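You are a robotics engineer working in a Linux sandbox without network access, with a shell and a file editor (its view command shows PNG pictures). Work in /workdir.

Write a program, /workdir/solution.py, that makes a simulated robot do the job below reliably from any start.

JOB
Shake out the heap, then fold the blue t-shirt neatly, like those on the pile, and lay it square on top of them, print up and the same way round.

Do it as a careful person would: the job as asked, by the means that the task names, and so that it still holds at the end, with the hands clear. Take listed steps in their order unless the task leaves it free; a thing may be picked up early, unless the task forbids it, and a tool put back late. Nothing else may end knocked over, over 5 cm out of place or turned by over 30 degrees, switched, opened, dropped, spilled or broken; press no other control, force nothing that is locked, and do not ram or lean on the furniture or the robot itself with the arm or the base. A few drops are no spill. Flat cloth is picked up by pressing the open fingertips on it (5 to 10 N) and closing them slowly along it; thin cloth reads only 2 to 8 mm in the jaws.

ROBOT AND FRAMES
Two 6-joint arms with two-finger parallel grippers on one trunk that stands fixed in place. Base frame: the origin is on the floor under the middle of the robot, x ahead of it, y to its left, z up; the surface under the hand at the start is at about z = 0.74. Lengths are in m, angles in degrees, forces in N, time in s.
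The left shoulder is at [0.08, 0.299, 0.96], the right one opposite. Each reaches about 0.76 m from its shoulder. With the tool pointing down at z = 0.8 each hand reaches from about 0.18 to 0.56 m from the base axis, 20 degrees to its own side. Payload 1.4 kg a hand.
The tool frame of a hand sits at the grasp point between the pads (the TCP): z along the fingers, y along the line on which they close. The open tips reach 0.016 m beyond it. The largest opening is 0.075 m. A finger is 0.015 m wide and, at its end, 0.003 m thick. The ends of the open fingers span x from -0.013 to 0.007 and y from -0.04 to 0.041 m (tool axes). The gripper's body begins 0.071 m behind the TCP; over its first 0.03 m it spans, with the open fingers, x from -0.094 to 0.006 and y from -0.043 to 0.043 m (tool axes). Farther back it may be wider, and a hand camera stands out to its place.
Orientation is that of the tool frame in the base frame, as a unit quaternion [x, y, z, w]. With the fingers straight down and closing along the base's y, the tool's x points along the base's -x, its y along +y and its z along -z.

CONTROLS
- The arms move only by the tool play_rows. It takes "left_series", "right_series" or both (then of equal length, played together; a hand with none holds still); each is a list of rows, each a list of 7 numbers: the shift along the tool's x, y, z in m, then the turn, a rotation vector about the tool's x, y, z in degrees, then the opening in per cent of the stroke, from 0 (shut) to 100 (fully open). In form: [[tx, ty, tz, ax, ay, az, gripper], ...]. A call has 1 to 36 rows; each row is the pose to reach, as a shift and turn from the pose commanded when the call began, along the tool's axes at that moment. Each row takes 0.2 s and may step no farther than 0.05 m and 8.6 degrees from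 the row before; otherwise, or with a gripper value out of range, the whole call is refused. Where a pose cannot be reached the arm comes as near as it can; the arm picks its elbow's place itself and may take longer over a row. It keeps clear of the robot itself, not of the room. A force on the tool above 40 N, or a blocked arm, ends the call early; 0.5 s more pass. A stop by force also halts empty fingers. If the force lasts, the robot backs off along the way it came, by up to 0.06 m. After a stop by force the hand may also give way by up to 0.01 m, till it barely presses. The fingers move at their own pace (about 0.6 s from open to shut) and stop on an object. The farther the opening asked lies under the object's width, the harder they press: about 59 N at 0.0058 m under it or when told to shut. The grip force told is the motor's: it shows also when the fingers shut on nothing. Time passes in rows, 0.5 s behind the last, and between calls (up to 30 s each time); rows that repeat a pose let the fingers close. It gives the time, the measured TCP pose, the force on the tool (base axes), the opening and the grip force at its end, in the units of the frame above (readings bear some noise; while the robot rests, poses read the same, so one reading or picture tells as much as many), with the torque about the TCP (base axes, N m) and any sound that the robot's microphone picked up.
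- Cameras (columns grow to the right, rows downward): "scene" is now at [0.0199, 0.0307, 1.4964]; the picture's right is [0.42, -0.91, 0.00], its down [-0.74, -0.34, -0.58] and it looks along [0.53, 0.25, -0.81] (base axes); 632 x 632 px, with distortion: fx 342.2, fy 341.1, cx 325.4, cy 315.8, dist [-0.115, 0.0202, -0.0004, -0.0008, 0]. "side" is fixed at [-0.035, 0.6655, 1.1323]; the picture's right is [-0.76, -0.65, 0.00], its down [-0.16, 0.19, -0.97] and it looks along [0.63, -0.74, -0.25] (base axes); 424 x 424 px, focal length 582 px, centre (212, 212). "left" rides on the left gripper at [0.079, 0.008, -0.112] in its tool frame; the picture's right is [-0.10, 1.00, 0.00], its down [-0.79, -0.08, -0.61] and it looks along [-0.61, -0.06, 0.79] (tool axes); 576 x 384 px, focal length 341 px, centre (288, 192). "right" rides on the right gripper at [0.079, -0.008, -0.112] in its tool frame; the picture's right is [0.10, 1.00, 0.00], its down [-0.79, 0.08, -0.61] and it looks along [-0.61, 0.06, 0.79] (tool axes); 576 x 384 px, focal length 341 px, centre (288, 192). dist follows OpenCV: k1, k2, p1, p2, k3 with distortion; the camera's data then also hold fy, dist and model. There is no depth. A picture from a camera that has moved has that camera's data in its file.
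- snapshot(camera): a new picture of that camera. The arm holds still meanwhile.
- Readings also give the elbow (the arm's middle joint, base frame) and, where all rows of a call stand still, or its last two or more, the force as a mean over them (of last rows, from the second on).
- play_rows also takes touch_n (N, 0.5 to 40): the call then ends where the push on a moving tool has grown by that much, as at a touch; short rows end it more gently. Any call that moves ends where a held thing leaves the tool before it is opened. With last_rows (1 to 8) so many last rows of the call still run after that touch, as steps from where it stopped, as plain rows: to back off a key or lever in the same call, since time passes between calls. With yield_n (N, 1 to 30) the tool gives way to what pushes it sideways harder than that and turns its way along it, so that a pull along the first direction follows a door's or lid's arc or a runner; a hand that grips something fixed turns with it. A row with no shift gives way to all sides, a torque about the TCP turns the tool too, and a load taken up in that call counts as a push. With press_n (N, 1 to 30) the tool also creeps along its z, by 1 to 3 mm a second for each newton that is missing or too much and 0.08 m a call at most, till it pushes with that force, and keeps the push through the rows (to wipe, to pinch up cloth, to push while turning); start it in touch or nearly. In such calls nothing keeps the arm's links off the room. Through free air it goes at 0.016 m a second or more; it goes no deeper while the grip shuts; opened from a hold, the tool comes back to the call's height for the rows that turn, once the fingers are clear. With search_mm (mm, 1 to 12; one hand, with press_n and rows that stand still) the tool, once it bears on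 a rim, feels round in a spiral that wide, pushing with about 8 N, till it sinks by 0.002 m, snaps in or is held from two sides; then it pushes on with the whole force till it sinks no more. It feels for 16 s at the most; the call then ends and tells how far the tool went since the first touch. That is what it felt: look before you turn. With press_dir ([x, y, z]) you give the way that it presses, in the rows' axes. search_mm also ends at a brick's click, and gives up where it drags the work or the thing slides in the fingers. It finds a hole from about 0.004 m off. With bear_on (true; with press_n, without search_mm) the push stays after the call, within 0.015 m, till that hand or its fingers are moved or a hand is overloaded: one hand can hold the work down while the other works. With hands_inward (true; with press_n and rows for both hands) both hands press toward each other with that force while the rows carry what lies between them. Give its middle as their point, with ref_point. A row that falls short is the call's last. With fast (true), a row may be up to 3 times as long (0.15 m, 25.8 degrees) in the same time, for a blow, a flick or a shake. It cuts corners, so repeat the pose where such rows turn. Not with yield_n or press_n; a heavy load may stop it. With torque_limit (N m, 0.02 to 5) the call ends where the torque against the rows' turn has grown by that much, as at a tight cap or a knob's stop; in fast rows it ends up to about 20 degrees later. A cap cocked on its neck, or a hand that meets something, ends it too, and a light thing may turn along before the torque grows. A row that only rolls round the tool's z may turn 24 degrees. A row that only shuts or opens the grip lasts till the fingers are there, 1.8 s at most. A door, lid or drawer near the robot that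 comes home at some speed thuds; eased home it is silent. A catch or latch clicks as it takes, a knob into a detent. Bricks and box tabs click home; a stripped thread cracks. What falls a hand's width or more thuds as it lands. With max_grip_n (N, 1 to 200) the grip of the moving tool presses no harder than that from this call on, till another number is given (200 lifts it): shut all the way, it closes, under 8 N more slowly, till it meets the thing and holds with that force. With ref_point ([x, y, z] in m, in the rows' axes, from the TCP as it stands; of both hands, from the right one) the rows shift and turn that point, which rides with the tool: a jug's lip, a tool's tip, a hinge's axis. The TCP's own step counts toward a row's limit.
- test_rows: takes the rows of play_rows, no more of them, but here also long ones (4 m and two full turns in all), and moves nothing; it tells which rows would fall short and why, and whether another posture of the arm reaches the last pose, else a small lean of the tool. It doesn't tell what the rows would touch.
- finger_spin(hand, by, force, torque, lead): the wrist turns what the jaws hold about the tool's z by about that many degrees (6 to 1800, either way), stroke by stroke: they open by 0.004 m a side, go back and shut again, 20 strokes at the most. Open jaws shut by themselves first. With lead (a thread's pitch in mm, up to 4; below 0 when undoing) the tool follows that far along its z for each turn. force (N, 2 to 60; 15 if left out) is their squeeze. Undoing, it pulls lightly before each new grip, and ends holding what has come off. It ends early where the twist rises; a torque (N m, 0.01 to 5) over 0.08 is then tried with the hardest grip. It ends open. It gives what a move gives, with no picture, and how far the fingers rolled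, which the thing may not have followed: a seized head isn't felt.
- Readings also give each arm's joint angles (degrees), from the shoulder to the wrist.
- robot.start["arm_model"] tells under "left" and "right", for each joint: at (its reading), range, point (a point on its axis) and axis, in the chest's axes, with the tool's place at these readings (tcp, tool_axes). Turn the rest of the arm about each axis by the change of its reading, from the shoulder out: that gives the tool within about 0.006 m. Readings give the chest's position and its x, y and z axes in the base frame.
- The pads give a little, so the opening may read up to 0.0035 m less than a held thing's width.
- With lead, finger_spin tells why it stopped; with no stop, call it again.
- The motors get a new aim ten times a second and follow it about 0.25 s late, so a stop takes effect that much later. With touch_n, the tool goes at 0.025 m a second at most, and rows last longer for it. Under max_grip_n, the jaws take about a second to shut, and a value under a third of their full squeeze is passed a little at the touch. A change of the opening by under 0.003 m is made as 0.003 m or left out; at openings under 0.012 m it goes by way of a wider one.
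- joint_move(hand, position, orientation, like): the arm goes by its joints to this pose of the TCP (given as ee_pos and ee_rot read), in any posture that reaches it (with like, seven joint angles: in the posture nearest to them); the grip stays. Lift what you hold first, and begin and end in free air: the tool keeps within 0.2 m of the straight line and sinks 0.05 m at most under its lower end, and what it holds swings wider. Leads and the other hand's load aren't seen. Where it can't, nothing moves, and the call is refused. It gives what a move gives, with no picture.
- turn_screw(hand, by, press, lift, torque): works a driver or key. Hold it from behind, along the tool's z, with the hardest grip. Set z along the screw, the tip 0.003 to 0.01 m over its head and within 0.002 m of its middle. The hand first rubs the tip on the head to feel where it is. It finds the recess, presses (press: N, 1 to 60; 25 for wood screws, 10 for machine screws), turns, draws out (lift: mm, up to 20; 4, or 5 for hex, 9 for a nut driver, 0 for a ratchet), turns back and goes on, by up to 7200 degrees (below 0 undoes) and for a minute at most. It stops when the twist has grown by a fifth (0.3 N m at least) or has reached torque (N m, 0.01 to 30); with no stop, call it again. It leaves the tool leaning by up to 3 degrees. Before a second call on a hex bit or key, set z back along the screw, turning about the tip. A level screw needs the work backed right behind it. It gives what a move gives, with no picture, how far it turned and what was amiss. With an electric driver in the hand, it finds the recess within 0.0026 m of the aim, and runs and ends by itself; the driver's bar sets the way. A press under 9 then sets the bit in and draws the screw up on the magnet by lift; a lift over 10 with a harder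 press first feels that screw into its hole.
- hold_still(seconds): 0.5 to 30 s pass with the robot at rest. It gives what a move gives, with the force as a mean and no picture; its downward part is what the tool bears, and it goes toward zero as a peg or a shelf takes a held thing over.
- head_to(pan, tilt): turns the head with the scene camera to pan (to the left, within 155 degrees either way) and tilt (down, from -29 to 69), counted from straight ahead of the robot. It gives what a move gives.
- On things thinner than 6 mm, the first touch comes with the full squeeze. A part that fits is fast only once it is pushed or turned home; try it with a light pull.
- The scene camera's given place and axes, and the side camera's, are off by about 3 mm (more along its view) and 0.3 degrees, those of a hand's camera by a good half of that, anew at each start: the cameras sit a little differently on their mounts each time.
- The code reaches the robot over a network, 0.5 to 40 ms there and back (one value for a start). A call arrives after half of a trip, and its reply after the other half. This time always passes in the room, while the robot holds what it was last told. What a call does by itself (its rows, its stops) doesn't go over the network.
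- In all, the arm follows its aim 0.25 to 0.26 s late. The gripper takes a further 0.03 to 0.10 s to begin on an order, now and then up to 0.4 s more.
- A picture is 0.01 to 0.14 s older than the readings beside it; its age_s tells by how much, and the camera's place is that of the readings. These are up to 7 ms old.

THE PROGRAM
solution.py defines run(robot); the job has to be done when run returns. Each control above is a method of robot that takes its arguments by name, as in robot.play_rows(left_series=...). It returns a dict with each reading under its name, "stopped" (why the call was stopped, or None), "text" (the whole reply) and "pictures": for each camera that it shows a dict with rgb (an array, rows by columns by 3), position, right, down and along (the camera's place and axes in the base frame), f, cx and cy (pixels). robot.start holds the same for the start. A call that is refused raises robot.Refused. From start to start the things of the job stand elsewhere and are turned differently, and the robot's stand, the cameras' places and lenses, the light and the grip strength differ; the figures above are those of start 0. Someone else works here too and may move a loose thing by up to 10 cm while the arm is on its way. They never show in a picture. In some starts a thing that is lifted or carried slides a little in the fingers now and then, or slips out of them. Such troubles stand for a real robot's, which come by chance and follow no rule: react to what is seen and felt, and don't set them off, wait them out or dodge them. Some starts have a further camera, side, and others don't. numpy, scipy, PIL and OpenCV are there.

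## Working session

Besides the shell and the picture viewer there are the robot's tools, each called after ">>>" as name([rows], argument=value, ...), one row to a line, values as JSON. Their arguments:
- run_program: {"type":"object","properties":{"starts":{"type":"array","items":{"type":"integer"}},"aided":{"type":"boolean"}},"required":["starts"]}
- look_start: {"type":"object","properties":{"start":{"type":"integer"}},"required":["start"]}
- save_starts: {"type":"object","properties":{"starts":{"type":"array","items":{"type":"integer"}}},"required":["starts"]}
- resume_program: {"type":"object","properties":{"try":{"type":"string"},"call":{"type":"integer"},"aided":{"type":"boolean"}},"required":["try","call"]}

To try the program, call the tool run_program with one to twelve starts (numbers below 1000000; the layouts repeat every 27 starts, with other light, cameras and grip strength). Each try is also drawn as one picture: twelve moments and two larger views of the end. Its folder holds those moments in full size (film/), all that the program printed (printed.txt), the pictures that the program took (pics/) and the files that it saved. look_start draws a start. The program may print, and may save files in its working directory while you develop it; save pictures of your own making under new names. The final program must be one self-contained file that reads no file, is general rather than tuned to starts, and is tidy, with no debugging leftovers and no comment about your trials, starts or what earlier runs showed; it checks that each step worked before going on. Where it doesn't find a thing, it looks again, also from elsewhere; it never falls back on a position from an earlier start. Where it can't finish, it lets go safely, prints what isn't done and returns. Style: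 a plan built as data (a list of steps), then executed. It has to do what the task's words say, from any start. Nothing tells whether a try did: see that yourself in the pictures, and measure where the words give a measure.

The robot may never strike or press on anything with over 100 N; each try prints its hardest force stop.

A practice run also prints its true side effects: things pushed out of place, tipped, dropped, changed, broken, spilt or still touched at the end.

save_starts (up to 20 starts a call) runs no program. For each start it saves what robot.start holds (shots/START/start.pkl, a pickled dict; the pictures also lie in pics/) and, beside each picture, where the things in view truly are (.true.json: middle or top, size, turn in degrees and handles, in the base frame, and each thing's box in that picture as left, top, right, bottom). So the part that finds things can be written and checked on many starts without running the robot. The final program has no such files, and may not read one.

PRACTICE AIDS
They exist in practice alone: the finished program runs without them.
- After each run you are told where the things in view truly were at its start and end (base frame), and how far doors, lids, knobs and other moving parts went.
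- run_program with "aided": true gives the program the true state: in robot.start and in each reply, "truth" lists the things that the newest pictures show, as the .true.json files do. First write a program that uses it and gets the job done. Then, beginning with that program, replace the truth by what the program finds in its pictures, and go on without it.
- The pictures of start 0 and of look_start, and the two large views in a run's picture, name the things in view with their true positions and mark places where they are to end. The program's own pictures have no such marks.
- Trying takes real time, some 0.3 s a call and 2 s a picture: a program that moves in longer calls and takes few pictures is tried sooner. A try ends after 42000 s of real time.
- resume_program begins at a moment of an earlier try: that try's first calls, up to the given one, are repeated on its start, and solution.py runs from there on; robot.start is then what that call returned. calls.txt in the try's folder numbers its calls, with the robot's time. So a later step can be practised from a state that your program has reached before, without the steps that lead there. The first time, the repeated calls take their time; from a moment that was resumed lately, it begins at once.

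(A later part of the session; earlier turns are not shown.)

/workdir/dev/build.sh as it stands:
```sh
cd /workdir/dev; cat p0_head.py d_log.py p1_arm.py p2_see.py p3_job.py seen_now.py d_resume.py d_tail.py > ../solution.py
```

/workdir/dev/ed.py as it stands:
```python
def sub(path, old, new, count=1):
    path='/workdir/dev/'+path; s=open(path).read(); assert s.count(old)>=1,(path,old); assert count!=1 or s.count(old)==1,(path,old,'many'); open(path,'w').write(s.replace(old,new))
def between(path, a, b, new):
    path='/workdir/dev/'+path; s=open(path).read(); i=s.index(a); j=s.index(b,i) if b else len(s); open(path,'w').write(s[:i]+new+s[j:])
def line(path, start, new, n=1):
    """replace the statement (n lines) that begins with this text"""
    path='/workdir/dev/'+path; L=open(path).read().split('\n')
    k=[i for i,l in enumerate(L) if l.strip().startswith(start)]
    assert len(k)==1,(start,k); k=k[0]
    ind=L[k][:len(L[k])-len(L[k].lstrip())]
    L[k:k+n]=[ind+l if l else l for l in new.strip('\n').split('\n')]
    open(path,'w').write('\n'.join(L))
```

View /workdir/tmp/a.jpg

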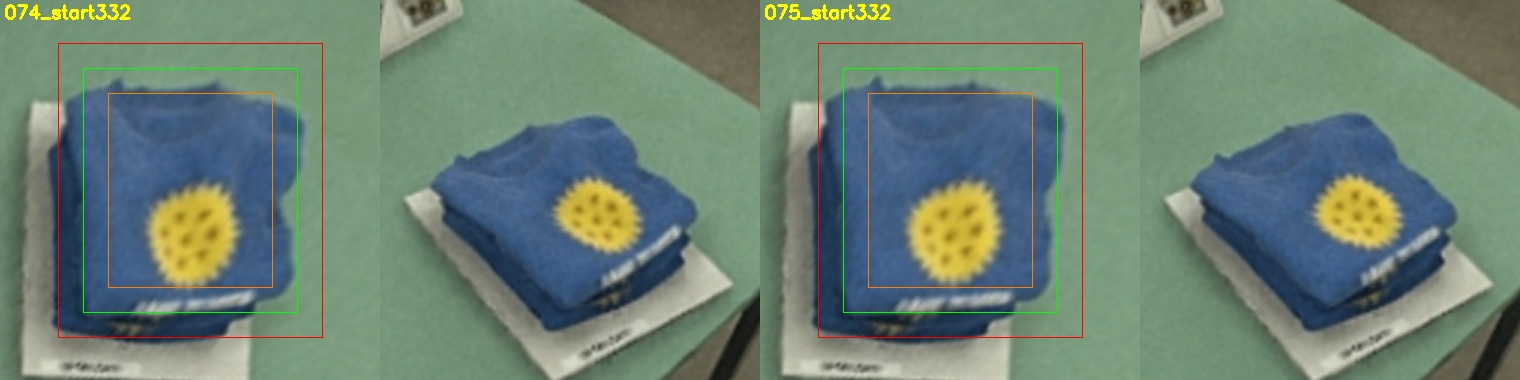

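```bash
cd /workdir && ls dev keep && grep -n "PATS\|def pat\|def uncurl" dev/p*.py
```

```text
dev:
all.py
brief.sh
build.sh
buildp.sh
buildx.sh
chain.py
col.py
d_exp1.py
d_exp2.py
d_log.py
d_pat.py
d_resume.py
d_tail.py
e1.py
e2.py
e3.py
e4.py
e5.py
ed.py
ends.py
exp.py
exp_smooth.py
expres.py
farv.py
fin.py
final.py
geo.py
grid.py
half.py
hands.py
hemx.py
ik.py
judge.py
keep.sh
kin.py
lab.py
lib0.py
mock.py
mock2.py
mont.py
near.py
over.py
p0_head.py
p1_026_old.py
p1_027_old.py
p1_028_old.py
p1_034_old.py
p1_035_old.py
p1_040_old.py
p1_059_old.py
p1_arm.py
p1_five_old.py
p1_old.py
p2_027_old.py
p2_028_old.py
p2_035_old.py
p2_040_old.py
p2_058_old.py
p2_059_old.py
p2_old.py
p2_see.py
p3_017_old.py
p3_018_old.py
p3_020_old.py
p3_022_old.py
p3_026_old.py
p3_027_old.py
p3_028_old.py
p3_034_old.py
p3_035_old.py
p3_040_old.py
p3_042_old.py
p3_047_old.py
p3_058_old.py
p3_059_old.py
p3_064_old.py
p3_073_old.py
p3_074_old.py
p3_flap_old.py
p3_job.py
p3_shoulder_old.py
p3_side_old.py
piles.pkl
pinches.py
rel.py
replay.py
room.py
same.py
scoops.py
seen.py
seen2.py
seen_now.py
seq.py
shift.py
short.sh
sights.py
slant.py
slant2.py
stackcheck.py
steps.py
suncheck.py
tops.py
touch.py
vis0.py
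widths.sh
wrapper.py
x_swing.py
zoom.py

keep:
017_start0
017_start1
017_start10
017_start11
017_start13
017_start2
017_start3
017_start4
017_start5
017_start6
017_start7
017_start8
018_start0
019_start0
020_start0
021_start0
022_start0
023_start0
024_start0
025_start0
026_start0
027_start108
027_start109
027_start110
027_start111
027_start112
027_start113
027_start114
027_start116
027_start121
027_start123
027_start124
027_start129
028_start135
028_start136
028_start137
028_start138
028_start139
028_start141
028_start142
028_start143
028_start144
028_start148
028_start151
028_start158
035_start164
035_start168
035_start174
035_start175
035_start176
035_start177
035_start179
035_start180
035_start181
035_start182
035_start185
035_start187
040_start189
040_start190
040_start192
040_start193
040_start194
040_start197
040_start198
040_start199
040_start200
040_start204
040_start210
040_start214
042_start215
042_start217
042_start220
042_start224
042_start226
042_start229
042_start231
042_start235
042_start238
042_start239
042_start240
042_start241
047_start243
047_start245
047_start246
047_start248
047_start251
047_start252
047_start254
047_start256
047_start258
047_start260
047_start263
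047_start268
058_start271
058_start276
058_start277
058_start280
058_start282
058_start284
058_start286
058_start288
058_start289
058_start290
058_start291
058_start294
solution_059.py
solution_073.py
survey
dev/p2_027_old.py:64:def patches(mask, least=0.002):
dev/p2_028_old.py:64:def patches(mask, least=0.002):
dev/p2_035_old.py:64:def patches(mask, least=0.002):
dev/p2_040_old.py:64:def patches(mask, least=0.002):
dev/p2_058_old.py:64:def patches(mask, least=0.002):
dev/p2_059_old.py:64:def patches(mask, least=0.002):
dev/p2_old.py:61:def patches(mask, least=0.002):
dev/p2_see.py:64:def patches(mask, least=0.002):
dev/p3_073_old.py:288:    def uncurl(self, angle):
dev/p3_074_old.py:23:PATS = [(0.055, -0.09), (0.085, -0.075), (0.0, -0.09), (-0.04, -0.01)]
dev/p3_074_old.py:290:    def uncurl(self, angle):
dev/p3_074_old.py:330:    def pat(self, points, level):
dev/p3_074_old.py:837:            self.pat(pile.at(PATS), felt["right"] + rise)
dev/p3_job.py:23:PATS = [((0.055, -0.085), (0.075, -0.082)), ((-0.055, -0.085), (-0.073, -0.082)), ((0.01, -0.085), (0.01, -0.09))]
dev/p3_job.py:290:    def uncurl(self, angle):
dev/p3_job.py:330:    def pat(self, pile, level):
dev/p3_job.py:336:        for first, last in PATS:
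```

```bash
cd /workdir && sed -n 1,40p dev/p3_job.py && sed -n 325,360p dev/p3_job.py && grep -n "self.pat(" -B22 -A8 dev/p3_job.py; cat dev/final.py; diff dev/p3_073_old.py dev/p3_job.py
```

```text
# ---------------------------------------------------------------- the job

PARK = {"left": np.array([0.17, 0.55, 0.965, 60, 5, 0]), "right": np.array([0.17, -0.55, 0.965, -60, 5, 0])}
STRIP_WIDTH, SHOULDER_REACH, PACKET_HEADING, DRAG_HEADING = 0.21, 0.615, -6, 150
# Rows of the swing that lays the shirt out: place along the shirt, height, and share of the hands' turn.
FLING = [(0.34, 0.54, 0), (0.22, 0.53, 0), (0.1, 0.53, 0), (0.1, 0.515, 0), (0.1, 0.43, 0.03), (0.165, 0.33, 0.16),
         (0.24, 0.26, 0.3), (0.3, 0.2, 0.44), (0.35, 0.145, 0.58), (0.39, 0.095, 0.72), (0.42, 0.055, 0.85),
         (0.44, 0.028, 0.95), (0.452, 0.012, 1)]
# Waypoints for turning the shirt over by a held line: way still to go, height, and bank of the hands.
TURN_OVER = [(0.44, 0.43, 15), (0.36, 0.35, 15), (0.15, 0.165, 15), (0.06, 0.08, 15), (0.0, 0.012, 15)]
TURN_FOLDED = [(0.4, 0.385, 15), (0.3, 0.29, 15), (0.15, 0.165, 15), (0.06, 0.08, 15), (0.0, 0.012, 15)]
# Waypoints for folding the strip in half: share of the way, and height.
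HALVING = [(0.1, 0.1), (0.3, 0.16), (0.5, 0.17), (0.7, 0.135), (0.9, 0.07), (1, 0.022)]
SCOOP_BANK, SCOOP_SKEW = 66, 40
# Rows that shut a scooping hand while its lower finger stays on the table: height and opening.
SCOOP_CLOSING = [(0.008, 50), (0.007, 40), (0.006, 30), (0.004, 20), (0.002, 10), (-0.002, 0), (-0.002, 0)]
# Waypoints that lay a curled edge out flat: way outward, rise, share of the hand's turn, and opening.
UNCURLING = [(0.015, 0.009, 0.2, 0), (0.03, 0.008, 0.4, 0), (0.043, 0, 0.56, 0), (0.043, 0, 0.56, 22),
             (0.085, -0.02, 0.8, 30), (0.135, -0.02, 1, 30), (0.155, 0.05, 1, 30)]
# Where that edge is patted down, from the middle of the pile.
PATS = [((0.055, -0.085), (0.075, -0.082)), ((-0.055, -0.085), (-0.073, -0.082)), ((0.01, -0.085), (0.01, -0.09))]
# How far the shirt may be drawn toward the robot before its near side is folded in.
DRAWS = np.arange(0.04, 0.125, 0.01)


def at_height(pose, z):
    return np.array([*pose[:2], z, *pose[3:]])


def arm_swing(hand, point):
    return Rotation.from_euler("z", heading(point[:2] - SHOULDER[hand][:2]), degrees=True)


def along_crease(points, angle, height, bank):
    """Poses of hands that face each other and hold a ridge that runs along a heading."""
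    heights = TABLE + np.broadcast_to(height, 2)
    return {hand: np.array([*points[hand], heights[k], angle + 180 * k, 5, bank * SIDE[hand]])
            for k, hand in enumerate(HANDS)}
        arms.play({"left": [(pose, 90) for pose in way_in]})
        height = 0.027 + arms.pose["left"][2] - arms.position("left")[2]
        sweep = over(0.01 - length, height), over(0, height), over(0.004, height + 0.06)
        arms.play({"left": [(pose, None) for pose in sweep]}, speed=0.15)

    def pat(self, pile, level):
        """Settles the shirt on the pile: the open right hand sets its lower finger down on it and slides a little."""
        def over(own, height):
            return stretched_right(pile.at(own), 0.768, level + 0.036 + height, 72), 100

        arms = self.arms
        for first, last in PATS:
            arms.play({"right": [over(first, 0.1)]}, speed=0.5)
            arms.play({"right": [over(first, height) for height in (0.05, 0.035, 0.022, 0.012)]}, speed=0.15)
            self.touch_down(["right"])
            slid = at_height(over(last, 0)[0], arms.pose["right"][2])
            arms.play({"right": [(slid, None), (None, None)]}, speed=0.04)
            self.picture("smoothed")  # DEV
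            arms.play({"right": [over(last, 0.1)]})
            self.picture("smoothed")  # DEV

    def shake(self, hands):
        arms = self.arms
        arms.play({hand: [(arms.shifted(hand, up=-0.09), None), (arms.pose[hand], None)] * 2 + [(None, None)]
                   for hand in hands}, speed=0.65)
        self.check_hold(hands)

    def carry(self, stages, speed):
        self.arms.play({hand: [(stage[hand], None) for stage in stages] for hand in stages[0]}, speed=speed)

    def catch_up(self):
        """Moves the hands on by what they trail their commands along the table."""
        arms = self.arms
        lag = {hand: (arms.pose[hand][:2] - arms.position(hand)[:2]).clip(-0.02, 0.02) for hand in HANDS}
        self.carry([{hand: arms.shifted(hand, lag[hand]) for hand in HANDS}], speed=0.1)

818-            self.carry([{hand: arms.shifted(hand, up=-0.025) for hand in flat}], speed=0.1)
819-            self.touch_down(flat)
820-            off = goal.own(sun_near(self.picture("placed held"), self.sun_due, PILE_TOP + THICKNESS)) - sun
821-            log("  off", (off * 1000).round())  # DEV
822-            self.side_look("placed held")  # DEV
823-            if np.abs(off).max() < tolerance:
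824-                break
825-            self.carry([{hand: arms.shifted(hand, up=0.04) for hand in HANDS}]
826-                       + [stage(aim, rise + 0.025, laid) for laid in (0.7, 0.4, 0.1)], speed=0.2)
827-            aim = aim.moved(*-0.8 * off.clip(-0.03, 0.03))
828-            self.carry([stage(aim, rise + 0.03, 0)] * 3, speed=0.2)
829-        if "right" not in flat:
830-            self.picture("placed held", "right")  # DEV
831-            self.uncurl(goal.angle - 103)
832-            self.picture("placed held")  # DEV
833-        for hand in reversed(flat):
834-            self.slip_out(hand, goal.angle + 90 * SIDE[hand], 0.012)
835-            self.picture("placed held")  # DEV
836-        self.side_look("placed held")  # DEV
837-        if "right" not in flat:
838-            self.park()
839-            self.picture("placed held")  # DEV
840:            self.pat(pile, felt["right"] + rise)
841-
842-    def side_look(self, tag):  # DEV
843-        try: self.table.pile[0][0] < 0.6 and log_look(self.robot.snapshot(camera="side"), tag)  # DEV
844-        except self.robot.Refused: pass  # DEV
845-
846-    def let_go(self):
847-        """Lowers whatever is held onto the table, opens the hands and takes them clear."""
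848-        arms = self.arms
"""writes the tidy program to /workdir/solution.py (or to the given path)"""
import re,sys
s=''.join(open('/workdir/dev/'+f).read() for f in ('p0_head.py','p1_arm.py','p2_see.py','p3_job.py'))
s=''.join(l for l in s.splitlines(True) if '# DEV' not in l)
old='''    def picture(self, tag="", camera="scene"):
        reply = self.robot.snapshot(camera=camera)
        return reply["pictures"][camera]
'''
assert old in s
s=s.replace(old,'''    def picture(self, camera="scene"):
        return self.robot.snapshot(camera=camera)["pictures"][camera]
''')
s=re.sub(r'self\.picture\("[a-z ]+"(?:, )?','self.picture(',s)
s=re.sub(r'\n\n\n(    def )',r'\n\n\1',s)
assert not re.search(r'\blog\(|LOG|DEV|side_look',s)
compile(s,'solution.py','exec')
open(sys.argv[1] if len(sys.argv)>1 else '/workdir/solution.py','w').write(s)
21a22,23
> # Where that edge is patted down, from the middle of the pile.
> PATS = [((0.055, -0.085), (0.075, -0.082)), ((-0.055, -0.085), (-0.073, -0.082)), ((0.01, -0.085), (0.01, -0.09))]
328,340c330,343
<     def stroke(self, point, level):
<         """Settles the folded shirt around a point: the shut right hand swings outward over it, high and then low."""
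<         def over(way, height):
<             return stretched_right(point + way * unit(heading(away) - 90), reach, level + height, 56), 0
< 
<         arms, away = self.arms, point - SHOULDER["right"][:2]
<         reach = min(0.738, np.linalg.norm(away))
<         for height in (0.039, 0.027):
<             arms.play({"right": [over(-0.05, 0.11)]}, speed=0.5)
<             arms.play({"right": [over(-0.05, 0.06), over(-0.05, height - 0.006)]}, speed=0.15)
<             height += arms.pose["right"][2] - arms.position("right")[2]
<             arms.play({"right": [over(way, height) for way in (-0.035, 0, 0.035, 0.07)]}, speed=0.1)
<             arms.play({"right": [over(0.08, 0.11)]})
---
>     def pat(self, pile, level):
>         """Settles the shirt on the pile: the open right hand sets its lower finger down on it and slides a little."""
>         def over(own, height):
>             return stretched_right(pile.at(own), 0.768, level + 0.036 + height, 72), 100
> 
>         arms = self.arms
>         for first, last in PATS:
>             arms.play({"right": [over(first, 0.1)]}, speed=0.5)
>             arms.play({"right": [over(first, height) for height in (0.05, 0.035, 0.022, 0.012)]}, speed=0.15)
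>             self.touch_down(["right"])
>             slid = at_height(over(last, 0)[0], arms.pose["right"][2])
>             arms.play({"right": [(slid, None), (None, None)]}, speed=0.04)
>             self.picture("smoothed")  # DEV
>             arms.play({"right": [over(last, 0.1)]})
837c840
<             self.stroke(pile.at((0.015, -0.06)), felt["right"] + rise)
---
>             self.pat(pile, felt["right"] + rise)
```

```bash
cd /workdir && python3 - <<'E'
exec(open('/workdir/dev/ed.py').read())
sub('dev/p3_job.py',"# Where that edge is patted down, from the middle of the pile.","# Where each pat that settles that edge begins and ends, from the middle of the pile.")
E
sh dev/build.sh; timeout 200 python3 dev/mock2.py 8,15 2>&1 | tail -8; python3 dev/final.py; awk 'length>120' solution.py; grep -n "DEV\|log(\|truth\|stroke" solution.py; wc -l solution.py; cp solution.py keep/solution_076.py; nproc; ls -d */ ; for d in $(find . -maxdepth 2 -name "073_start*" -not -path "./keep/*"); do echo $d $(stat -c %y $d/printed.txt | cut -c12-19) $(ls -tr --time-style=full-iso -l $d/pics | sed -n 2p | awk '{print $7}' | cut -c1-8) $(tail -1 $d/calls.txt | cut -c1-30); done
```

```text
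survey ok 2s cpu0.6 d0 a6 g35 | far ok 17s cpu0.7 d18 a56 g35 | near ok 16s cpu0.5 d0 a54 g35 | closer ok 9s cpu0.1 d0 a12 g35 | half ok 23s cpu0.3 d0 a28 g35 | turn ok 19s cpu0.1 d0 a12 g35 | pile ok 71s cpu0.9 d15 a22 g35 | LAYOUT 8 flat [0.37 0.45] -72.0 down [0.43 0.43] -68.0 strip [0.36 0.38] -68.0 pile [ 0.72 -0.13] 34
survey ok 2s cpu0.6 d0 a0 g35 | far ok 18s cpu0.8 d18 a60 g35 | near ok 16s cpu0.6 d0 a53 g35 | closer ok 9s cpu0.1 d0 a12 g35 | half ok 23s cpu0.4 d0 a30 g35 | turn ok 19s cpu0.2 d15 a18 g35 | pile ok 71s cpu1.5 d30 a22 g35 | LAYOUT 15 flat [0.36 0.46] -72.0 down [0.44 0.43] -70.0 strip [0.36 0.37] -70.0 pile [ 0.74 -0.15] 58
1545 solution.py
2
dev/
keep/
pics/
runs/
shots/
start0/
tmp/
./runs/073_start332 06:37:37 00:00:00 143 270.4 s snapshot
./runs/073_start334 08:11:03 00:00:00 268 528.4 s snapshot
./runs/073_start339 06:58:49 00:00:00 165 310.5 s snapshot
./runs/073_start325 07:02:42 00:00:00 169 320.6 s snapshot
./runs/073_start342 06:10:58 00:00:00 115 218.0 s snapshot
./runs/073_start323 07:22:34 00:00:00 200 382.2 s snapshot
./runs/073_start344 07:03:44 00:00:00 169 320.0 s snapshot
./runs/073_start347 06:15:12 00:00:00 132 240.3 s snapshot
./runs/073_start338 06:05:04 00:00:00 114 211.7 s snapshot
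./runs/073_start341 07:56:37 00:00:00 219 428.7 s snapshot
./runs/073_start346 06:25:09 00:00:00 131 235.7 s snapshot
./runs/073_start330 06:08:32 00:00:00 119 220.3 s snapshotTraceback (most recent call last):
  File "<stdin>", line 2, in <module>
  File "<string>", line 2, in sub
FileNotFoundError: [Errno 2] No such file or directory: '/workdir/dev/dev/p3_job.py'
```

```bash
cd /workdir && sed -i 's/^# Where that edge is patted down, from the middle of the pile\./# Where each pat that settles that edge begins and ends, from the middle of the pile./' dev/p3_job.py && python3 dev/final.py && awk 'length>120' solution.py; grep -n "DEV\|log(\|truth\|stroke" solution.py; grep -n "each pat" solution.py; cp solution.py keep/solution_076.py; diff keep/solution_073.py solution.py; python3 -m pyflakes solution.py 2>&1 | head; ls runs | tail -5; python3 -c "
for s in (349,351,353,354,355,356,358,359,360,362,364,366): print(s, s%27, end='; ')
print([s%27 for s in (323,325,330,332,334,338,339,341,342,344,346,347)])"
```

```text
693:# Where each pat that settles that edge begins and ends, from the middle of the pile.
692a693,694
> # Where each pat that settles that edge begins and ends, from the middle of the pile.
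> PATS = [((0.055, -0.085), (0.075, -0.082)), ((-0.055, -0.085), (-0.073, -0.082)), ((0.01, -0.085), (0.01, -0.09))]
990,1002c992,1004
<     def stroke(self, point, level):
<         """Settles the folded shirt around a point: the shut right hand swings outward over it, high and then low."""
<         def over(way, height):
<             return stretched_right(point + way * unit(heading(away) - 90), reach, level + height, 56), 0
< 
<         arms, away = self.arms, point - SHOULDER["right"][:2]
<         reach = min(0.738, np.linalg.norm(away))
<         for height in (0.039, 0.027):
<             arms.play({"right": [over(-0.05, 0.11)]}, speed=0.5)
<             arms.play({"right": [over(-0.05, 0.06), over(-0.05, height - 0.006)]}, speed=0.15)
<             height += arms.pose["right"][2] - arms.position("right")[2]
<             arms.play({"right": [over(way, height) for way in (-0.035, 0, 0.035, 0.07)]}, speed=0.1)
<             arms.play({"right": [over(0.08, 0.11)]})
---
>     def pat(self, pile, level):
>         """Settles the shirt on the pile: the open right hand sets its lower finger down on it and slides a little."""
>         def over(own, height):
>             return stretched_right(pile.at(own), 0.768, level + 0.036 + height, 72), 100
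> 
>         arms = self.arms
>         for first, last in PATS:
>             arms.play({"right": [over(first, 0.1)]}, speed=0.5)
>             arms.play({"right": [over(first, height) for height in (0.05, 0.035, 0.022, 0.012)]}, speed=0.15)
>             self.touch_down(["right"])
>             slid = at_height(over(last, 0)[0], arms.pose["right"][2])
>             arms.play({"right": [(slid, None), (None, None)]}, speed=0.04)
>             arms.play({"right": [over(last, 0.1)]})
1470c1472
<             self.stroke(pile.at((0.015, -0.06)), felt["right"] + rise)
---
>             self.pat(pile, felt["right"] + rise)
python3.13: No module named pyflakes
073_start344
073_start346
073_start347
074_start332
075_start332
349 25; 351 0; 353 2; 354 3; 355 4; 356 5; 358 7; 359 8; 360 9; 362 11; 364 13; 366 15; [26, 1, 6, 8, 10, 14, 15, 17, 18, 20, 22, 23]
```

>>> run_program(starts=[349,351,353,354,355,356,358,360,362,364])

```text
start 349: the program ran to its end; ended at 470 s after 267 calls; force stops 2, the hardest at 44 N; side effects: none; picture: runs/076_start349/film.png
truly, at the start (base frame, m): blue t-shirt middle [0.383, 0.284, 0.777], its own corners (two of the hem, then the upper outer ends) [[0.423, 0.341, 0.742], [0.412, 0.288, 0.742], [0.312, 0.199, 0.741], [0.348, 0.339, 0.745]], the middle of its top edge [0.355, 0.265, 0.797], 17% lying open
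truly, at the end (base frame, m): blue t-shirt middle [0.705, -0.141, 0.808], its own corners (two of the hem, then the upper outer ends) [[0.677, -0.072, 0.795], [0.792, -0.097, 0.804], [0.706, -0.154, 0.798], [0.742, -0.138, 0.811]], the middle of its top edge [0.784, -0.077, 0.795], 27% lying open
0 s: find the pile and the shirt
4 s: shake out the heap
22 s: spread the shirt
61 s: swing it out flat
88 s: fold its far side in
113 s: fold its near side in
131 s: draw it closer
142 s: fold it in half
Could not fold it in half: stopped in row 1 (left hand): the force on the tool passed its limit at 41 N (the readings are from after the stop); the commanded pose is now the measured one.
158 s: fold it in half
Could not fold it in half: stopped in row 1 (left hand): the force on the tool passed its limit at 44 N (the readings are from after the stop); the commanded pose is now the measured one.
175 s: fold it in half
Could not fold it in half: an arm keeps falling short of its path.
190 s: spread the shirt
228 s: spread the shirt
265 s: spread the shirt
282 s: swing it out flat
301 s: fold its far side in
327 s: fold its near side in
349 s: draw it closer
363 s: fold it in half
389 s: turn it round
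405 s: lay it on the pile
The shirt lies folded on the pile.

start 351: the program ran to its end; ended at 619 s after 328 calls; force stops 0; side effects: none; picture: runs/076_start351/film.png
truly, at the start (base frame, m): blue t-shirt middle [0.52, 0.261, 0.775], its own corners (two of the hem, then the upper outer ends) [[0.525, 0.341, 0.742], [0.543, 0.266, 0.741], [0.422, 0.244, 0.741], [0.593, 0.322, 0.743]], the middle of its top edge [0.467, 0.17, 0.741], 17% lying open; folded blue t-shirt middle [0.491, -0.302, 0.783], turned -86.0 degrees; folded blue t-shirt middle [0.485, -0.297, 0.762], turned -89.0 degrees; shirt board middle [0.481, -0.301, 0.746], turned -87.0 degrees
truly, at the end (base frame, m): blue t-shirt middle [0.488, -0.304, 0.81], its own corners (two of the hem, then the upper outer ends) [[0.586, -0.256, 0.797], [0.58, -0.336, 0.804], [0.507, -0.328, 0.801], [0.463, -0.315, 0.798]], the middle of its top edge [0.599, -0.285, 0.795], 27% lying open; folded blue t-shirt middle [0.491, -0.301, 0.783], turned -86.0 degrees; folded blue t-shirt middle [0.485, -0.296, 0.762], turned -89.0 degrees; shirt board middle [0.481, -0.301, 0.746], turned -87.0 degrees
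0 s: find the pile and the shirt
3 s: shake out the heap
22 s: spread the shirt
56 s: spread the shirt
74 s: swing it out flat
96 s: fold its far side in
117 s: spread the shirt
151 s: spread the shirt
185 s: spread the shirt
202 s: spread the shirt
241 s: spread the shirt
275 s: spread the shirt
311 s: spread the shirt
333 s: swing it out flat
351 s: fold its far side in
368 s: spread the shirt
407 s: spread the shirt
446 s: spread the shirt
469 s: swing it out flat
487 s: turn it on its back
504 s: fold its far side in
522 s: fold its near side in
540 s: fold it in half
568 s: turn it round
584 s: lay it on the pile
The shirt lies folded on the pile.

start 353: the program ran to its end; ended at 259 s after 139 calls; force stops 0; side effects: none; picture: runs/076_start353/film.png
truly, at the start (base frame, m): blue t-shirt middle [0.448, 0.26, 0.777], its own corners (two of the hem, then the upper outer ends) [[0.38, 0.248, 0.742], [0.425, 0.277, 0.742], [0.559, 0.27, 0.741], [0.434, 0.197, 0.745]], the middle of its top edge [0.482, 0.253, 0.797], 16% lying open; folded blue t-shirt middle [0.433, -0.323, 0.783], turned -113.0 degrees; folded blue t-shirt middle [0.429, -0.316, 0.762], turned -116.0 degrees; shirt board middle [0.423, -0.318, 0.746], turned -114.0 degrees
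truly, at the end (base frame, m): blue t-shirt middle [0.432, -0.315, 0.808], its own corners (two of the hem, then the upper outer ends) [[0.558, -0.297, 0.795], [0.514, -0.38, 0.807], [0.404, -0.344, 0.799], [0.428, -0.335, 0.818]], the middle of its top edge [0.541, -0.358, 0.803], 28% lying open; folded blue t-shirt middle [0.433, -0.322, 0.783], turned -113.0 degrees; folded blue t-shirt middle [0.429, -0.315, 0.762], turned -115.0 degrees; shirt board middle [0.423, -0.318, 0.746], turned -114.0 degrees
0 s: find the pile and the shirt
3 s: shake out the heap
22 s: spread the shirt
56 s: spread the shirt
73 s: swing it out flat
92 s: swing it out flat
114 s: turn it on its back
137 s: fold its far side in
158 s: fold its near side in
179 s: fold it in half
204 s: turn it round
220 s: lay it on the pile
The shirt lies folded on the pile.

start 354: the program ran to its end; ended at 463 s after 226 calls; force stops 0; side effects: none; picture: runs/076_start354/film.png
truly, at the start (base frame, m): blue t-shirt middle [0.498, 0.26, 0.777], its own corners (two of the hem, then the upper outer ends) [[0.43, 0.248, 0.742], [0.475, 0.278, 0.742], [0.609, 0.27, 0.741], [0.484, 0.197, 0.745]], the middle of its top edge [0.532, 0.253, 0.797], 16% lying open; folded blue t-shirt middle [0.489, -0.269, 0.783], turned -79.0 degrees; folded blue t-shirt middle [0.482, -0.264, 0.762], turned -81.0 degrees; shirt board middle [0.478, -0.269, 0.746], turned -80.0 degrees
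truly, at the end (base frame, m): blue t-shirt middle [0.483, -0.272, 0.809], its own corners (two of the hem, then the upper outer ends) [[0.571, -0.183, 0.795], [0.596, -0.281, 0.806], [0.467, -0.349, 0.803], [0.485, -0.291, 0.804]], the middle of its top edge [0.591, -0.247, 0.801], 26% lying open
0 s: find the pile and the shirt
3 s: shake out the heap
21 s: spread the shirt
54 s: spread the shirt
96 s: spread the shirt
118 s: swing it out flat
140 s: turn it on its back
161 s: spread the shirt
207 s: spread the shirt
245 s: spread the shirt
282 s: spread the shirt
304 s: swing it out flat
326 s: fold its far side in
347 s: fold its near side in
368 s: draw it closer
381 s: fold it in half
406 s: turn it round
427 s: lay it on the pile
The shirt lies folded on the pile.

start 355: the program ran to its end; ended at 225 s after 123 calls; force stops 0; side effects: none; picture: runs/076_start355/film.png
truly, at the start (base frame, m): blue t-shirt middle [0.47, 0.261, 0.775], its own corners (two of the hem, then the upper outer ends) [[0.475, 0.341, 0.742], [0.493, 0.266, 0.741], [0.372, 0.244, 0.741], [0.543, 0.322, 0.743]], the middle of its top edge [0.417, 0.17, 0.741], 17% lying open; folded blue t-shirt middle [0.392, -0.326, 0.783], turned -91.0 degrees; folded blue t-shirt middle [0.386, -0.32, 0.762], turned -93.0 degrees
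truly, at the end (base frame, m): blue t-shirt middle [0.38, -0.32, 0.807], its own corners (two of the hem, then the upper outer ends) [[0.498, -0.252, 0.795], [0.467, -0.383, 0.808], [0.362, -0.333, 0.803], [0.365, -0.366, 0.819]], the middle of its top edge [0.487, -0.31, 0.797], 26% lying open; folded blue t-shirt middle [0.394, -0.326, 0.783], turned -91.0 degrees; folded blue t-shirt middle [0.387, -0.32, 0.762], turned -94.0 degrees; shirt board middle [0.381, -0.324, 0.746], turned -92.0 degrees
0 s: find the pile and the shirt
4 s: shake out the heap
22 s: spread the shirt
64 s: swing it out flat
82 s: fold its far side in
100 s: fold its near side in
118 s: draw it closer
128 s: fold it in half
154 s: turn it round
174 s: lay it on the pile
The shirt lies folded on the pile.

start 356: the program ran to its end; ended at 490 s after 241 calls; force stops 0; side effects: none; picture: runs/076_start356/film.png
truly, at the start (base frame, m): blue t-shirt middle [0.47, 0.261, 0.775], its own corners (two of the hem, then the upper outer ends) [[0.475, 0.342, 0.742], [0.493, 0.266, 0.741], [0.372, 0.244, 0.741], [0.543, 0.322, 0.743]], the middle of its top edge [0.417, 0.17, 0.741], 17% lying open; folded blue t-shirt middle [0.4, -0.28, 0.783], turned -92.0 degrees; folded blue t-shirt middle [0.394, -0.275, 0.762], turned -94.0 degrees; shirt board middle [0.389, -0.279, 0.746], turned -93.0 degrees
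truly, at the end (base frame, m): blue t-shirt middle [0.401, -0.283, 0.807], its own corners (two of the hem, then the upper outer ends) [[0.511, -0.217, 0.799], [0.502, -0.308, 0.804], [0.382, -0.396, 0.794], [0.423, -0.327, 0.815]], the middle of its top edge [0.521, -0.291, 0.791], 29% lying open; folded blue t-shirt middle [0.4, -0.28, 0.783], turned -92.0 degrees; folded blue t-shirt middle [0.394, -0.274, 0.762], turned -94.0 degrees; shirt board middle [0.389, -0.279, 0.746], turned -93.0 degrees
0 s: find the pile and the shirt
4 s: shake out the heap
22 s: spread the shirt
59 s: spread the shirt
85 s: swing it out flat
103 s: fold its far side in
125 s: spread the shirt
162 s: spread the shirt
195 s: spread the shirt
212 s: spread the shirt
254 s: spread the shirt
301 s: spread the shirt
319 s: swing it out flat
337 s: turn it on its back
360 s: fold its far side in
382 s: fold its near side in
398 s: draw it closer
408 s: fold it in half
432 s: turn it round
452 s: lay it on the pile
The shirt lies folded on the pile.

start 358: the program ran to its end; ended at 214 s after 119 calls; force stops 0; side effects: none; picture: runs/076_start358/film.png
truly, at the start (base frame, m): blue t-shirt middle [0.52, 0.311, 0.775], its own corners (two of the hem, then the upper outer ends) [[0.525, 0.392, 0.742], [0.543, 0.316, 0.741], [0.422, 0.294, 0.741], [0.593, 0.372, 0.743]], the middle of its top edge [0.467, 0.22, 0.741], 17% lying open; folded blue t-shirt middle [0.476, -0.274, 0.783], turned -79.0 degrees; folded blue t-shirt middle [0.469, -0.27, 0.762], turned -82.0 degrees; shirt board middle [0.465, -0.275, 0.746], turned -80.0 degrees
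truly, at the end (base frame, m): blue t-shirt middle [0.462, -0.272, 0.809], its own corners (two of the hem, then the upper outer ends) [[0.559, -0.196, 0.795], [0.557, -0.284, 0.806], [0.464, -0.33, 0.802], [0.444, -0.279, 0.798]], the middle of its top edge [0.583, -0.255, 0.795], 28% lying open; folded blue t-shirt middle [0.476, -0.274, 0.783], turned -79.0 degrees
0 s: find the pile and the shirt
3 s: shake out the heap
22 s: spread the shirt
64 s: swing it out flat
82 s: fold its far side in
101 s: fold its near side in
118 s: draw it closer
129 s: fold it in half
154 s: turn it round
175 s: lay it on the pile
The shirt lies folded on the pile.

start 360: the program ran to its end; ended at 250 s after 131 calls; force stops 0; side effects: none; picture: runs/076_start360/film.png
truly, at the start (base frame, m): blue t-shirt middle [0.472, 0.28, 0.777], its own corners (two of the hem, then the upper outer ends) [[0.54, 0.292, 0.742], [0.496, 0.262, 0.742], [0.361, 0.27, 0.741], [0.486, 0.343, 0.745]], the middle of its top edge [0.438, 0.286, 0.797], 17% lying open; folded blue t-shirt middle [0.408, -0.285, 0.783], turned -98.0 degrees; folded blue t-shirt middle [0.403, -0.278, 0.762], turned -101.0 degrees; shirt board middle [0.398, -0.282, 0.746], turned -100.0 degrees
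truly, at the end (base frame, m): blue t-shirt middle [0.401, -0.278, 0.81], its own corners (two of the hem, then the upper outer ends) [[0.49, -0.257, 0.799], [0.488, -0.341, 0.805], [0.378, -0.285, 0.805], [0.374, -0.267, 0.799]], the middle of its top edge [0.518, -0.291, 0.795], 27% lying open; folded blue t-shirt middle [0.408, -0.285, 0.783], turned -99.0 degrees; folded blue t-shirt middle [0.403, -0.278, 0.762], turned -101.0 degrees; shirt board middle [0.398, -0.282, 0.746], turned -100.0 degrees
0 s: find the pile and the shirt
3 s: shake out the heap
22 s: spread the shirt
59 s: spread the shirt
81 s: swing it out flat
108 s: fold its far side in
124 s: fold its near side in
145 s: draw it closer
155 s: fold it in half
184 s: turn it round
205 s: lay it on the pile
The shirt lies folded on the pile.

start 362: the program ran to its end; ended at 270 s after 145 calls; force stops 0; side effects: none; picture: runs/076_start362/film.png
truly, at the start (base frame, m): blue t-shirt middle [0.448, 0.31, 0.777], its own corners (two of the hem, then the upper outer ends) [[0.38, 0.298, 0.742], [0.425, 0.328, 0.742], [0.559, 0.32, 0.741], [0.434, 0.247, 0.745]], the middle of its top edge [0.482, 0.303, 0.797], 16% lying open; folded blue t-shirt middle [0.44, -0.289, 0.783], turned -81.0 degrees; folded blue t-shirt middle [0.433, -0.285, 0.762], turned -84.0 degrees; shirt board middle [0.429, -0.29, 0.746], turned -83.0 degrees
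truly, at the end (base frame, m): blue t-shirt middle [0.431, -0.283, 0.808], its own corners (two of the hem, then the upper outer ends) [[0.536, -0.223, 0.797], [0.538, -0.31, 0.809], [0.396, -0.341, 0.809], [0.425, -0.258, 0.806]], the middle of its top edge [0.547, -0.264, 0.795], 28% lying open; folded blue t-shirt middle [0.44, -0.286, 0.783], turned -81.0 degrees; shirt board middle [0.429, -0.29, 0.746], turned -83.0 degrees; folded blue t-shirt middle [0.433, -0.281, 0.762], turned -83.0 degrees
0 s: find the pile and the shirt
3 s: shake out the heap
25 s: spread the shirt
67 s: spread the shirt
104 s: swing it out flat
123 s: swing it out flat
144 s: fold its far side in
162 s: fold its near side in
183 s: draw it closer
194 s: fold it in half
218 s: turn it round
238 s: lay it on the pile
The shirt lies folded on the pile.

start 364: the program ran to its end; ended at 254 s after 141 calls; force stops 0; side effects: none; picture: runs/076_start364/film.png
truly, at the start (base frame, m): blue t-shirt middle [0.383, 0.284, 0.777], its own corners (two of the hem, then the upper outer ends) [[0.423, 0.341, 0.742], [0.412, 0.288, 0.742], [0.312, 0.199, 0.741], [0.348, 0.339, 0.745]], the middle of its top edge [0.355, 0.265, 0.797], 17% lying open; shirt board middle [0.71, -0.143, 0.746], turned -46.0 degrees; folded blue t-shirt middle [0.71, -0.136, 0.762], turned -47.0 degrees; folded blue t-shirt middle [0.719, -0.136, 0.783], turned -44.0 degrees
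truly, at the end (base frame, m): blue t-shirt middle [0.72, -0.146, 0.807], its own corners (two of the hem, then the upper outer ends) [[0.735, -0.037, 0.795], [0.8, -0.095, 0.803], [0.7, -0.136, 0.805], [0.768, -0.163, 0.807]], the middle of its top edge [0.814, -0.094, 0.804], 26% lying open
0 s: find the pile and the shirt
3 s: shake out the heap
25 s: spread the shirt
60 s: swing it out flat
77 s: fold its far side in
101 s: fold its near side in
118 s: draw it closer
129 s: fold it in half
161 s: turn it round
177 s: lay it on the pile
The shirt lies folded on the pile.
```

```bash
cd /workdir && cat dev/ends.py && cat dev/zoom.py
```

```text
"""ends.py RUN: the last scene picture of each try from above, in the true pile's frame (collar up)"""
import sys,pickle,glob,os,math,numpy as np,cv2
sys.path.insert(0,'/workdir/dev')
import geo
from tops import rundirs,sheet
TOLD={26:(0.442,-0.293,11),1:(0.436,-0.306,-14),6:(0.441,-0.328,-19),10:(0.401,-0.295,-4),14:(0.394,-0.288,0),17:(0.472,-0.289,13),18:(0.398,-0.283,0),20:(0.437,-0.294,-3),22:(0.444,-0.306,-1),0:(0.491,-0.302,4),2:(0.433,-0.323,-23),3:(0.489,-0.269,11),4:(0.394,-0.323,0),5:(0.4,-0.281,-2),9:(0.409,-0.285,-9),11:(0.44,-0.288,9),15:(0.73,-0.143,59)}
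def true_pile(layout):
    if layout in TOLD: return np.array(TOLD[layout][:2]),TOLD[layout][2]
    for d in rundirs('0')[::-1]:
        if int(d.split('start')[-1].split('_')[0])%27==layout and os.path.exists(d+'/looks.pkl'):
            for l in pickle.load(open(d+'/looks.pkl','rb'))[:3]:
                p=[t for t in l.get('truth') or [] if t['name'].startswith('folded') and t['centre'][2]>0.775]
                if p: return np.array(p[0]['centre'][:2]),(p[0]['yaw']+180)%180-90
def view(cam,c,a,z,res=0.001,half=0.19):
    u=np.arange(half,-half,-res); U,V=np.meshgrid(u,u,indexing='ij'); a=math.radians(a)
    P=np.stack([c[0]+U*math.cos(a)-V*math.sin(a),c[1]+U*math.sin(a)+V*math.cos(a),np.full_like(U,z)],-1)
    uv=geo.project(cam,P).astype(np.float32); return cv2.remap(cam['rgb'],uv[...,0],uv[...,1],cv2.INTER_CUBIC)
if __name__=='__main__':
    ims=[]
    for d in rundirs(sys.argv[1]):
        st=int(d.split('start')[-1]); c,a=true_pile(st%27); print(st,st%27,c.round(3),round(a))
        cam=geo.load(sorted(glob.glob(d+'/pics/*_scene.png'))[-1]); im=view(cam,c,a,0.815)
        for m,col in((0,(0,255,0)),(25,(255,0,0)),(-25,(255,128,0))): cv2.rectangle(im,(190-107-m,190-122-m),(190+107+m,190+122+m),col,1)
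        cv2.putText(im,str(st),(4,18),0,0.6,(255,255,0),2); ims.append(im)
    sheet(ims,4)
import sys,glob,numpy as np,cv2
sys.path.insert(0,'/workdir/dev')
import geo
from ends import true_pile
from tops import sheet
ims=[]
for d in sys.argv[1:]:
    d='runs/'+d; c,a=true_pile(int(d.split('start')[-1])%27)
    P=sorted(glob.glob(d+'/pics/*_scene.png')); cam=geo.load(P[-1]); u,v=geo.project(cam,np.array([*c,0.815])); k=3.0
    F=sorted(glob.glob(d+'/film/*.png'))
    for p in (P[-4],P[-2],F[-2],P[-1]):
        im=cv2.imread(p)[...,::-1]; im=cv2.resize(im,cam['rgb'].shape[1::-1])
        uu,vv=(u,v)
        if p==P[-4]: uu,vv=geo.project(cam,np.array([0.5,0.05,0.76])); kk=2
        else: kk=k
        im=cv2.warpAffine(im,np.array([[kk,0,195-kk*uu],[0,kk,150-kk*vv]]),(390,300),flags=cv2.INTER_CUBIC)
        im=np.clip(im*(130/im.mean()),0,255).astype(np.uint8)
        cv2.putText(im,d[-3:]+' '+p.split('/')[-1],(4,14),0,0.5,(255,255,0),1); ims.append(im)
sheet(ims,4)
```

```bash
cd /workdir && sed -i 's/^TOLD={/TOLD={7:(0.476,-0.274,11),13:(0.719,-0.136,46),/; s/4:(0.394,-0.323,0)/4:(0.394,-0.326,-1)/' dev/ends.py && python3 dev/ends.py 076
```

```text
349 25 [ 0.706 -0.126] 53
351 0 [ 0.491 -0.302] 4
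353 2 [ 0.433 -0.323] -23
354 3 [ 0.489 -0.269] 11
355 4 [ 0.394 -0.326] -1
356 5 [ 0.4   -0.281] -2
358 7 [ 0.476 -0.274] 11
360 9 [ 0.409 -0.285] -9
362 11 [ 0.44  -0.288] 9
364 13 [ 0.719 -0.136] 46
```

View /workdir/tmp/a.jpg

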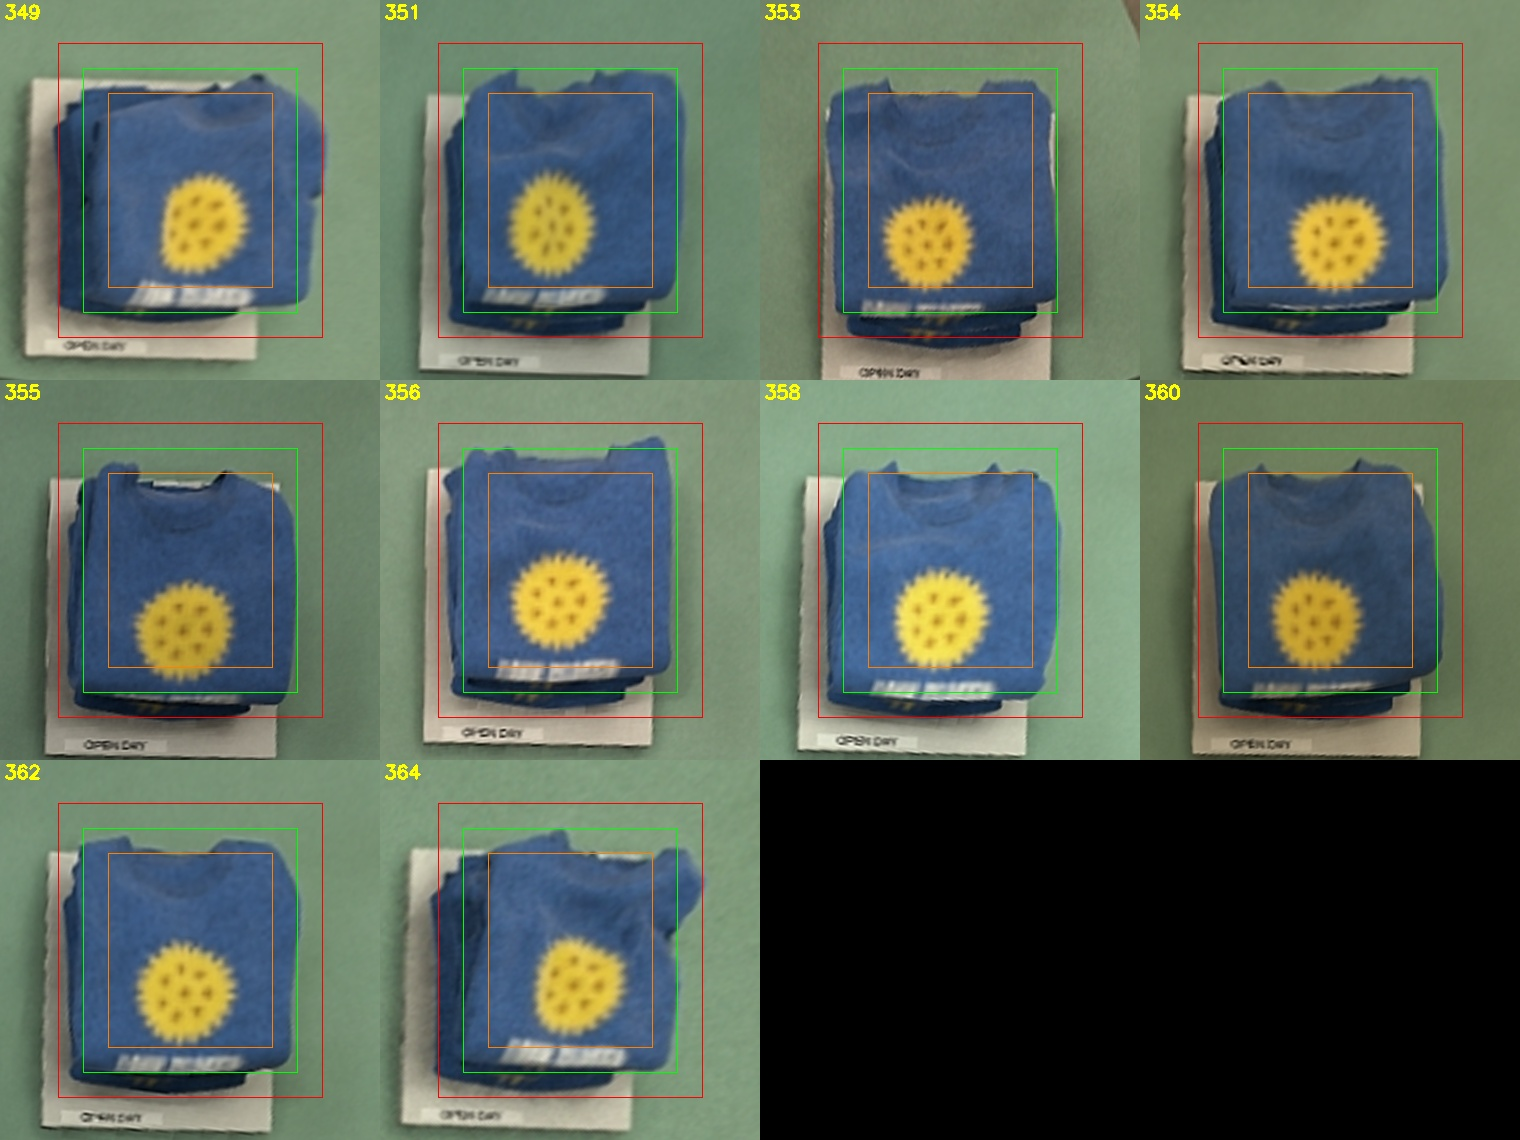

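```bash
cd /workdir && python3 dev/zoom.py 076_start349 076_start364 073_start332 073_start339 073_start347; tail -32 runs/076_start364/calls.txt | cut -c1-150; ls runs/076_start364/pics | tail -8; for d in runs/076_*; do echo $d $(stat -c %y $d/printed.txt | cut -c12-19) $(tail -1 $d/calls.txt | cut -c1-30); done
```

```text
110 206.5 s snapshot
111 208.9 s play_rows
112 210.1 s play_rows
113 213.2 s play_rows
114 213.9 s play_rows
115 214.8 s play_rows
116 215.5 s play_rows
117 215.5 s snapshot
118 227.6 s play_rows
119 228.3 s play_rows
120 229.0 s play_rows
121 230.9 s play_rows
122 233.1 s play_rows
123 235.3 s play_rows
124 236.8 s play_rows
125 237.5 s play_rows
126 238.7 s play_rows
127 239.9 s play_rows
128 240.8 s play_rows
129 242.3 s play_rows
130 243.0 s play_rows
131 243.7 s play_rows
132 245.1 s play_rows
133 246.3 s play_rows
134 247.1 s play_rows
135 248.6 s play_rows
136 249.3 s play_rows
137 250.1 s play_rows
138 251.0 s play_rows
139 252.1 s play_rows
140 254.2 s play_rows
141 254.2 s snapshot
121_scene.json
121_scene.png
129_scene.json
129_scene.png
136_scene.json
136_scene.png
163_scene.json
163_scene.png
runs/076_start349 11:14:07 267 469.9 s snapshot
runs/076_start351 11:35:25 328 619.0 s snapshot
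runs/076_start353 10:44:25 139 258.7 s snapshot
runs/076_start354 11:20:17 226 463.2 s snapshot
runs/076_start355 10:41:08 123 225.4 s snapshot
runs/076_start356 11:23:19 241 489.8 s snapshot
runs/076_start358 10:34:37 119 214.2 s snapshot
runs/076_start360 10:43:08 131 249.6 s snapshot
runs/076_start362 10:47:04 145 269.9 s snapshot
runs/076_start364 10:46:29 141 254.2 s snapshot
```

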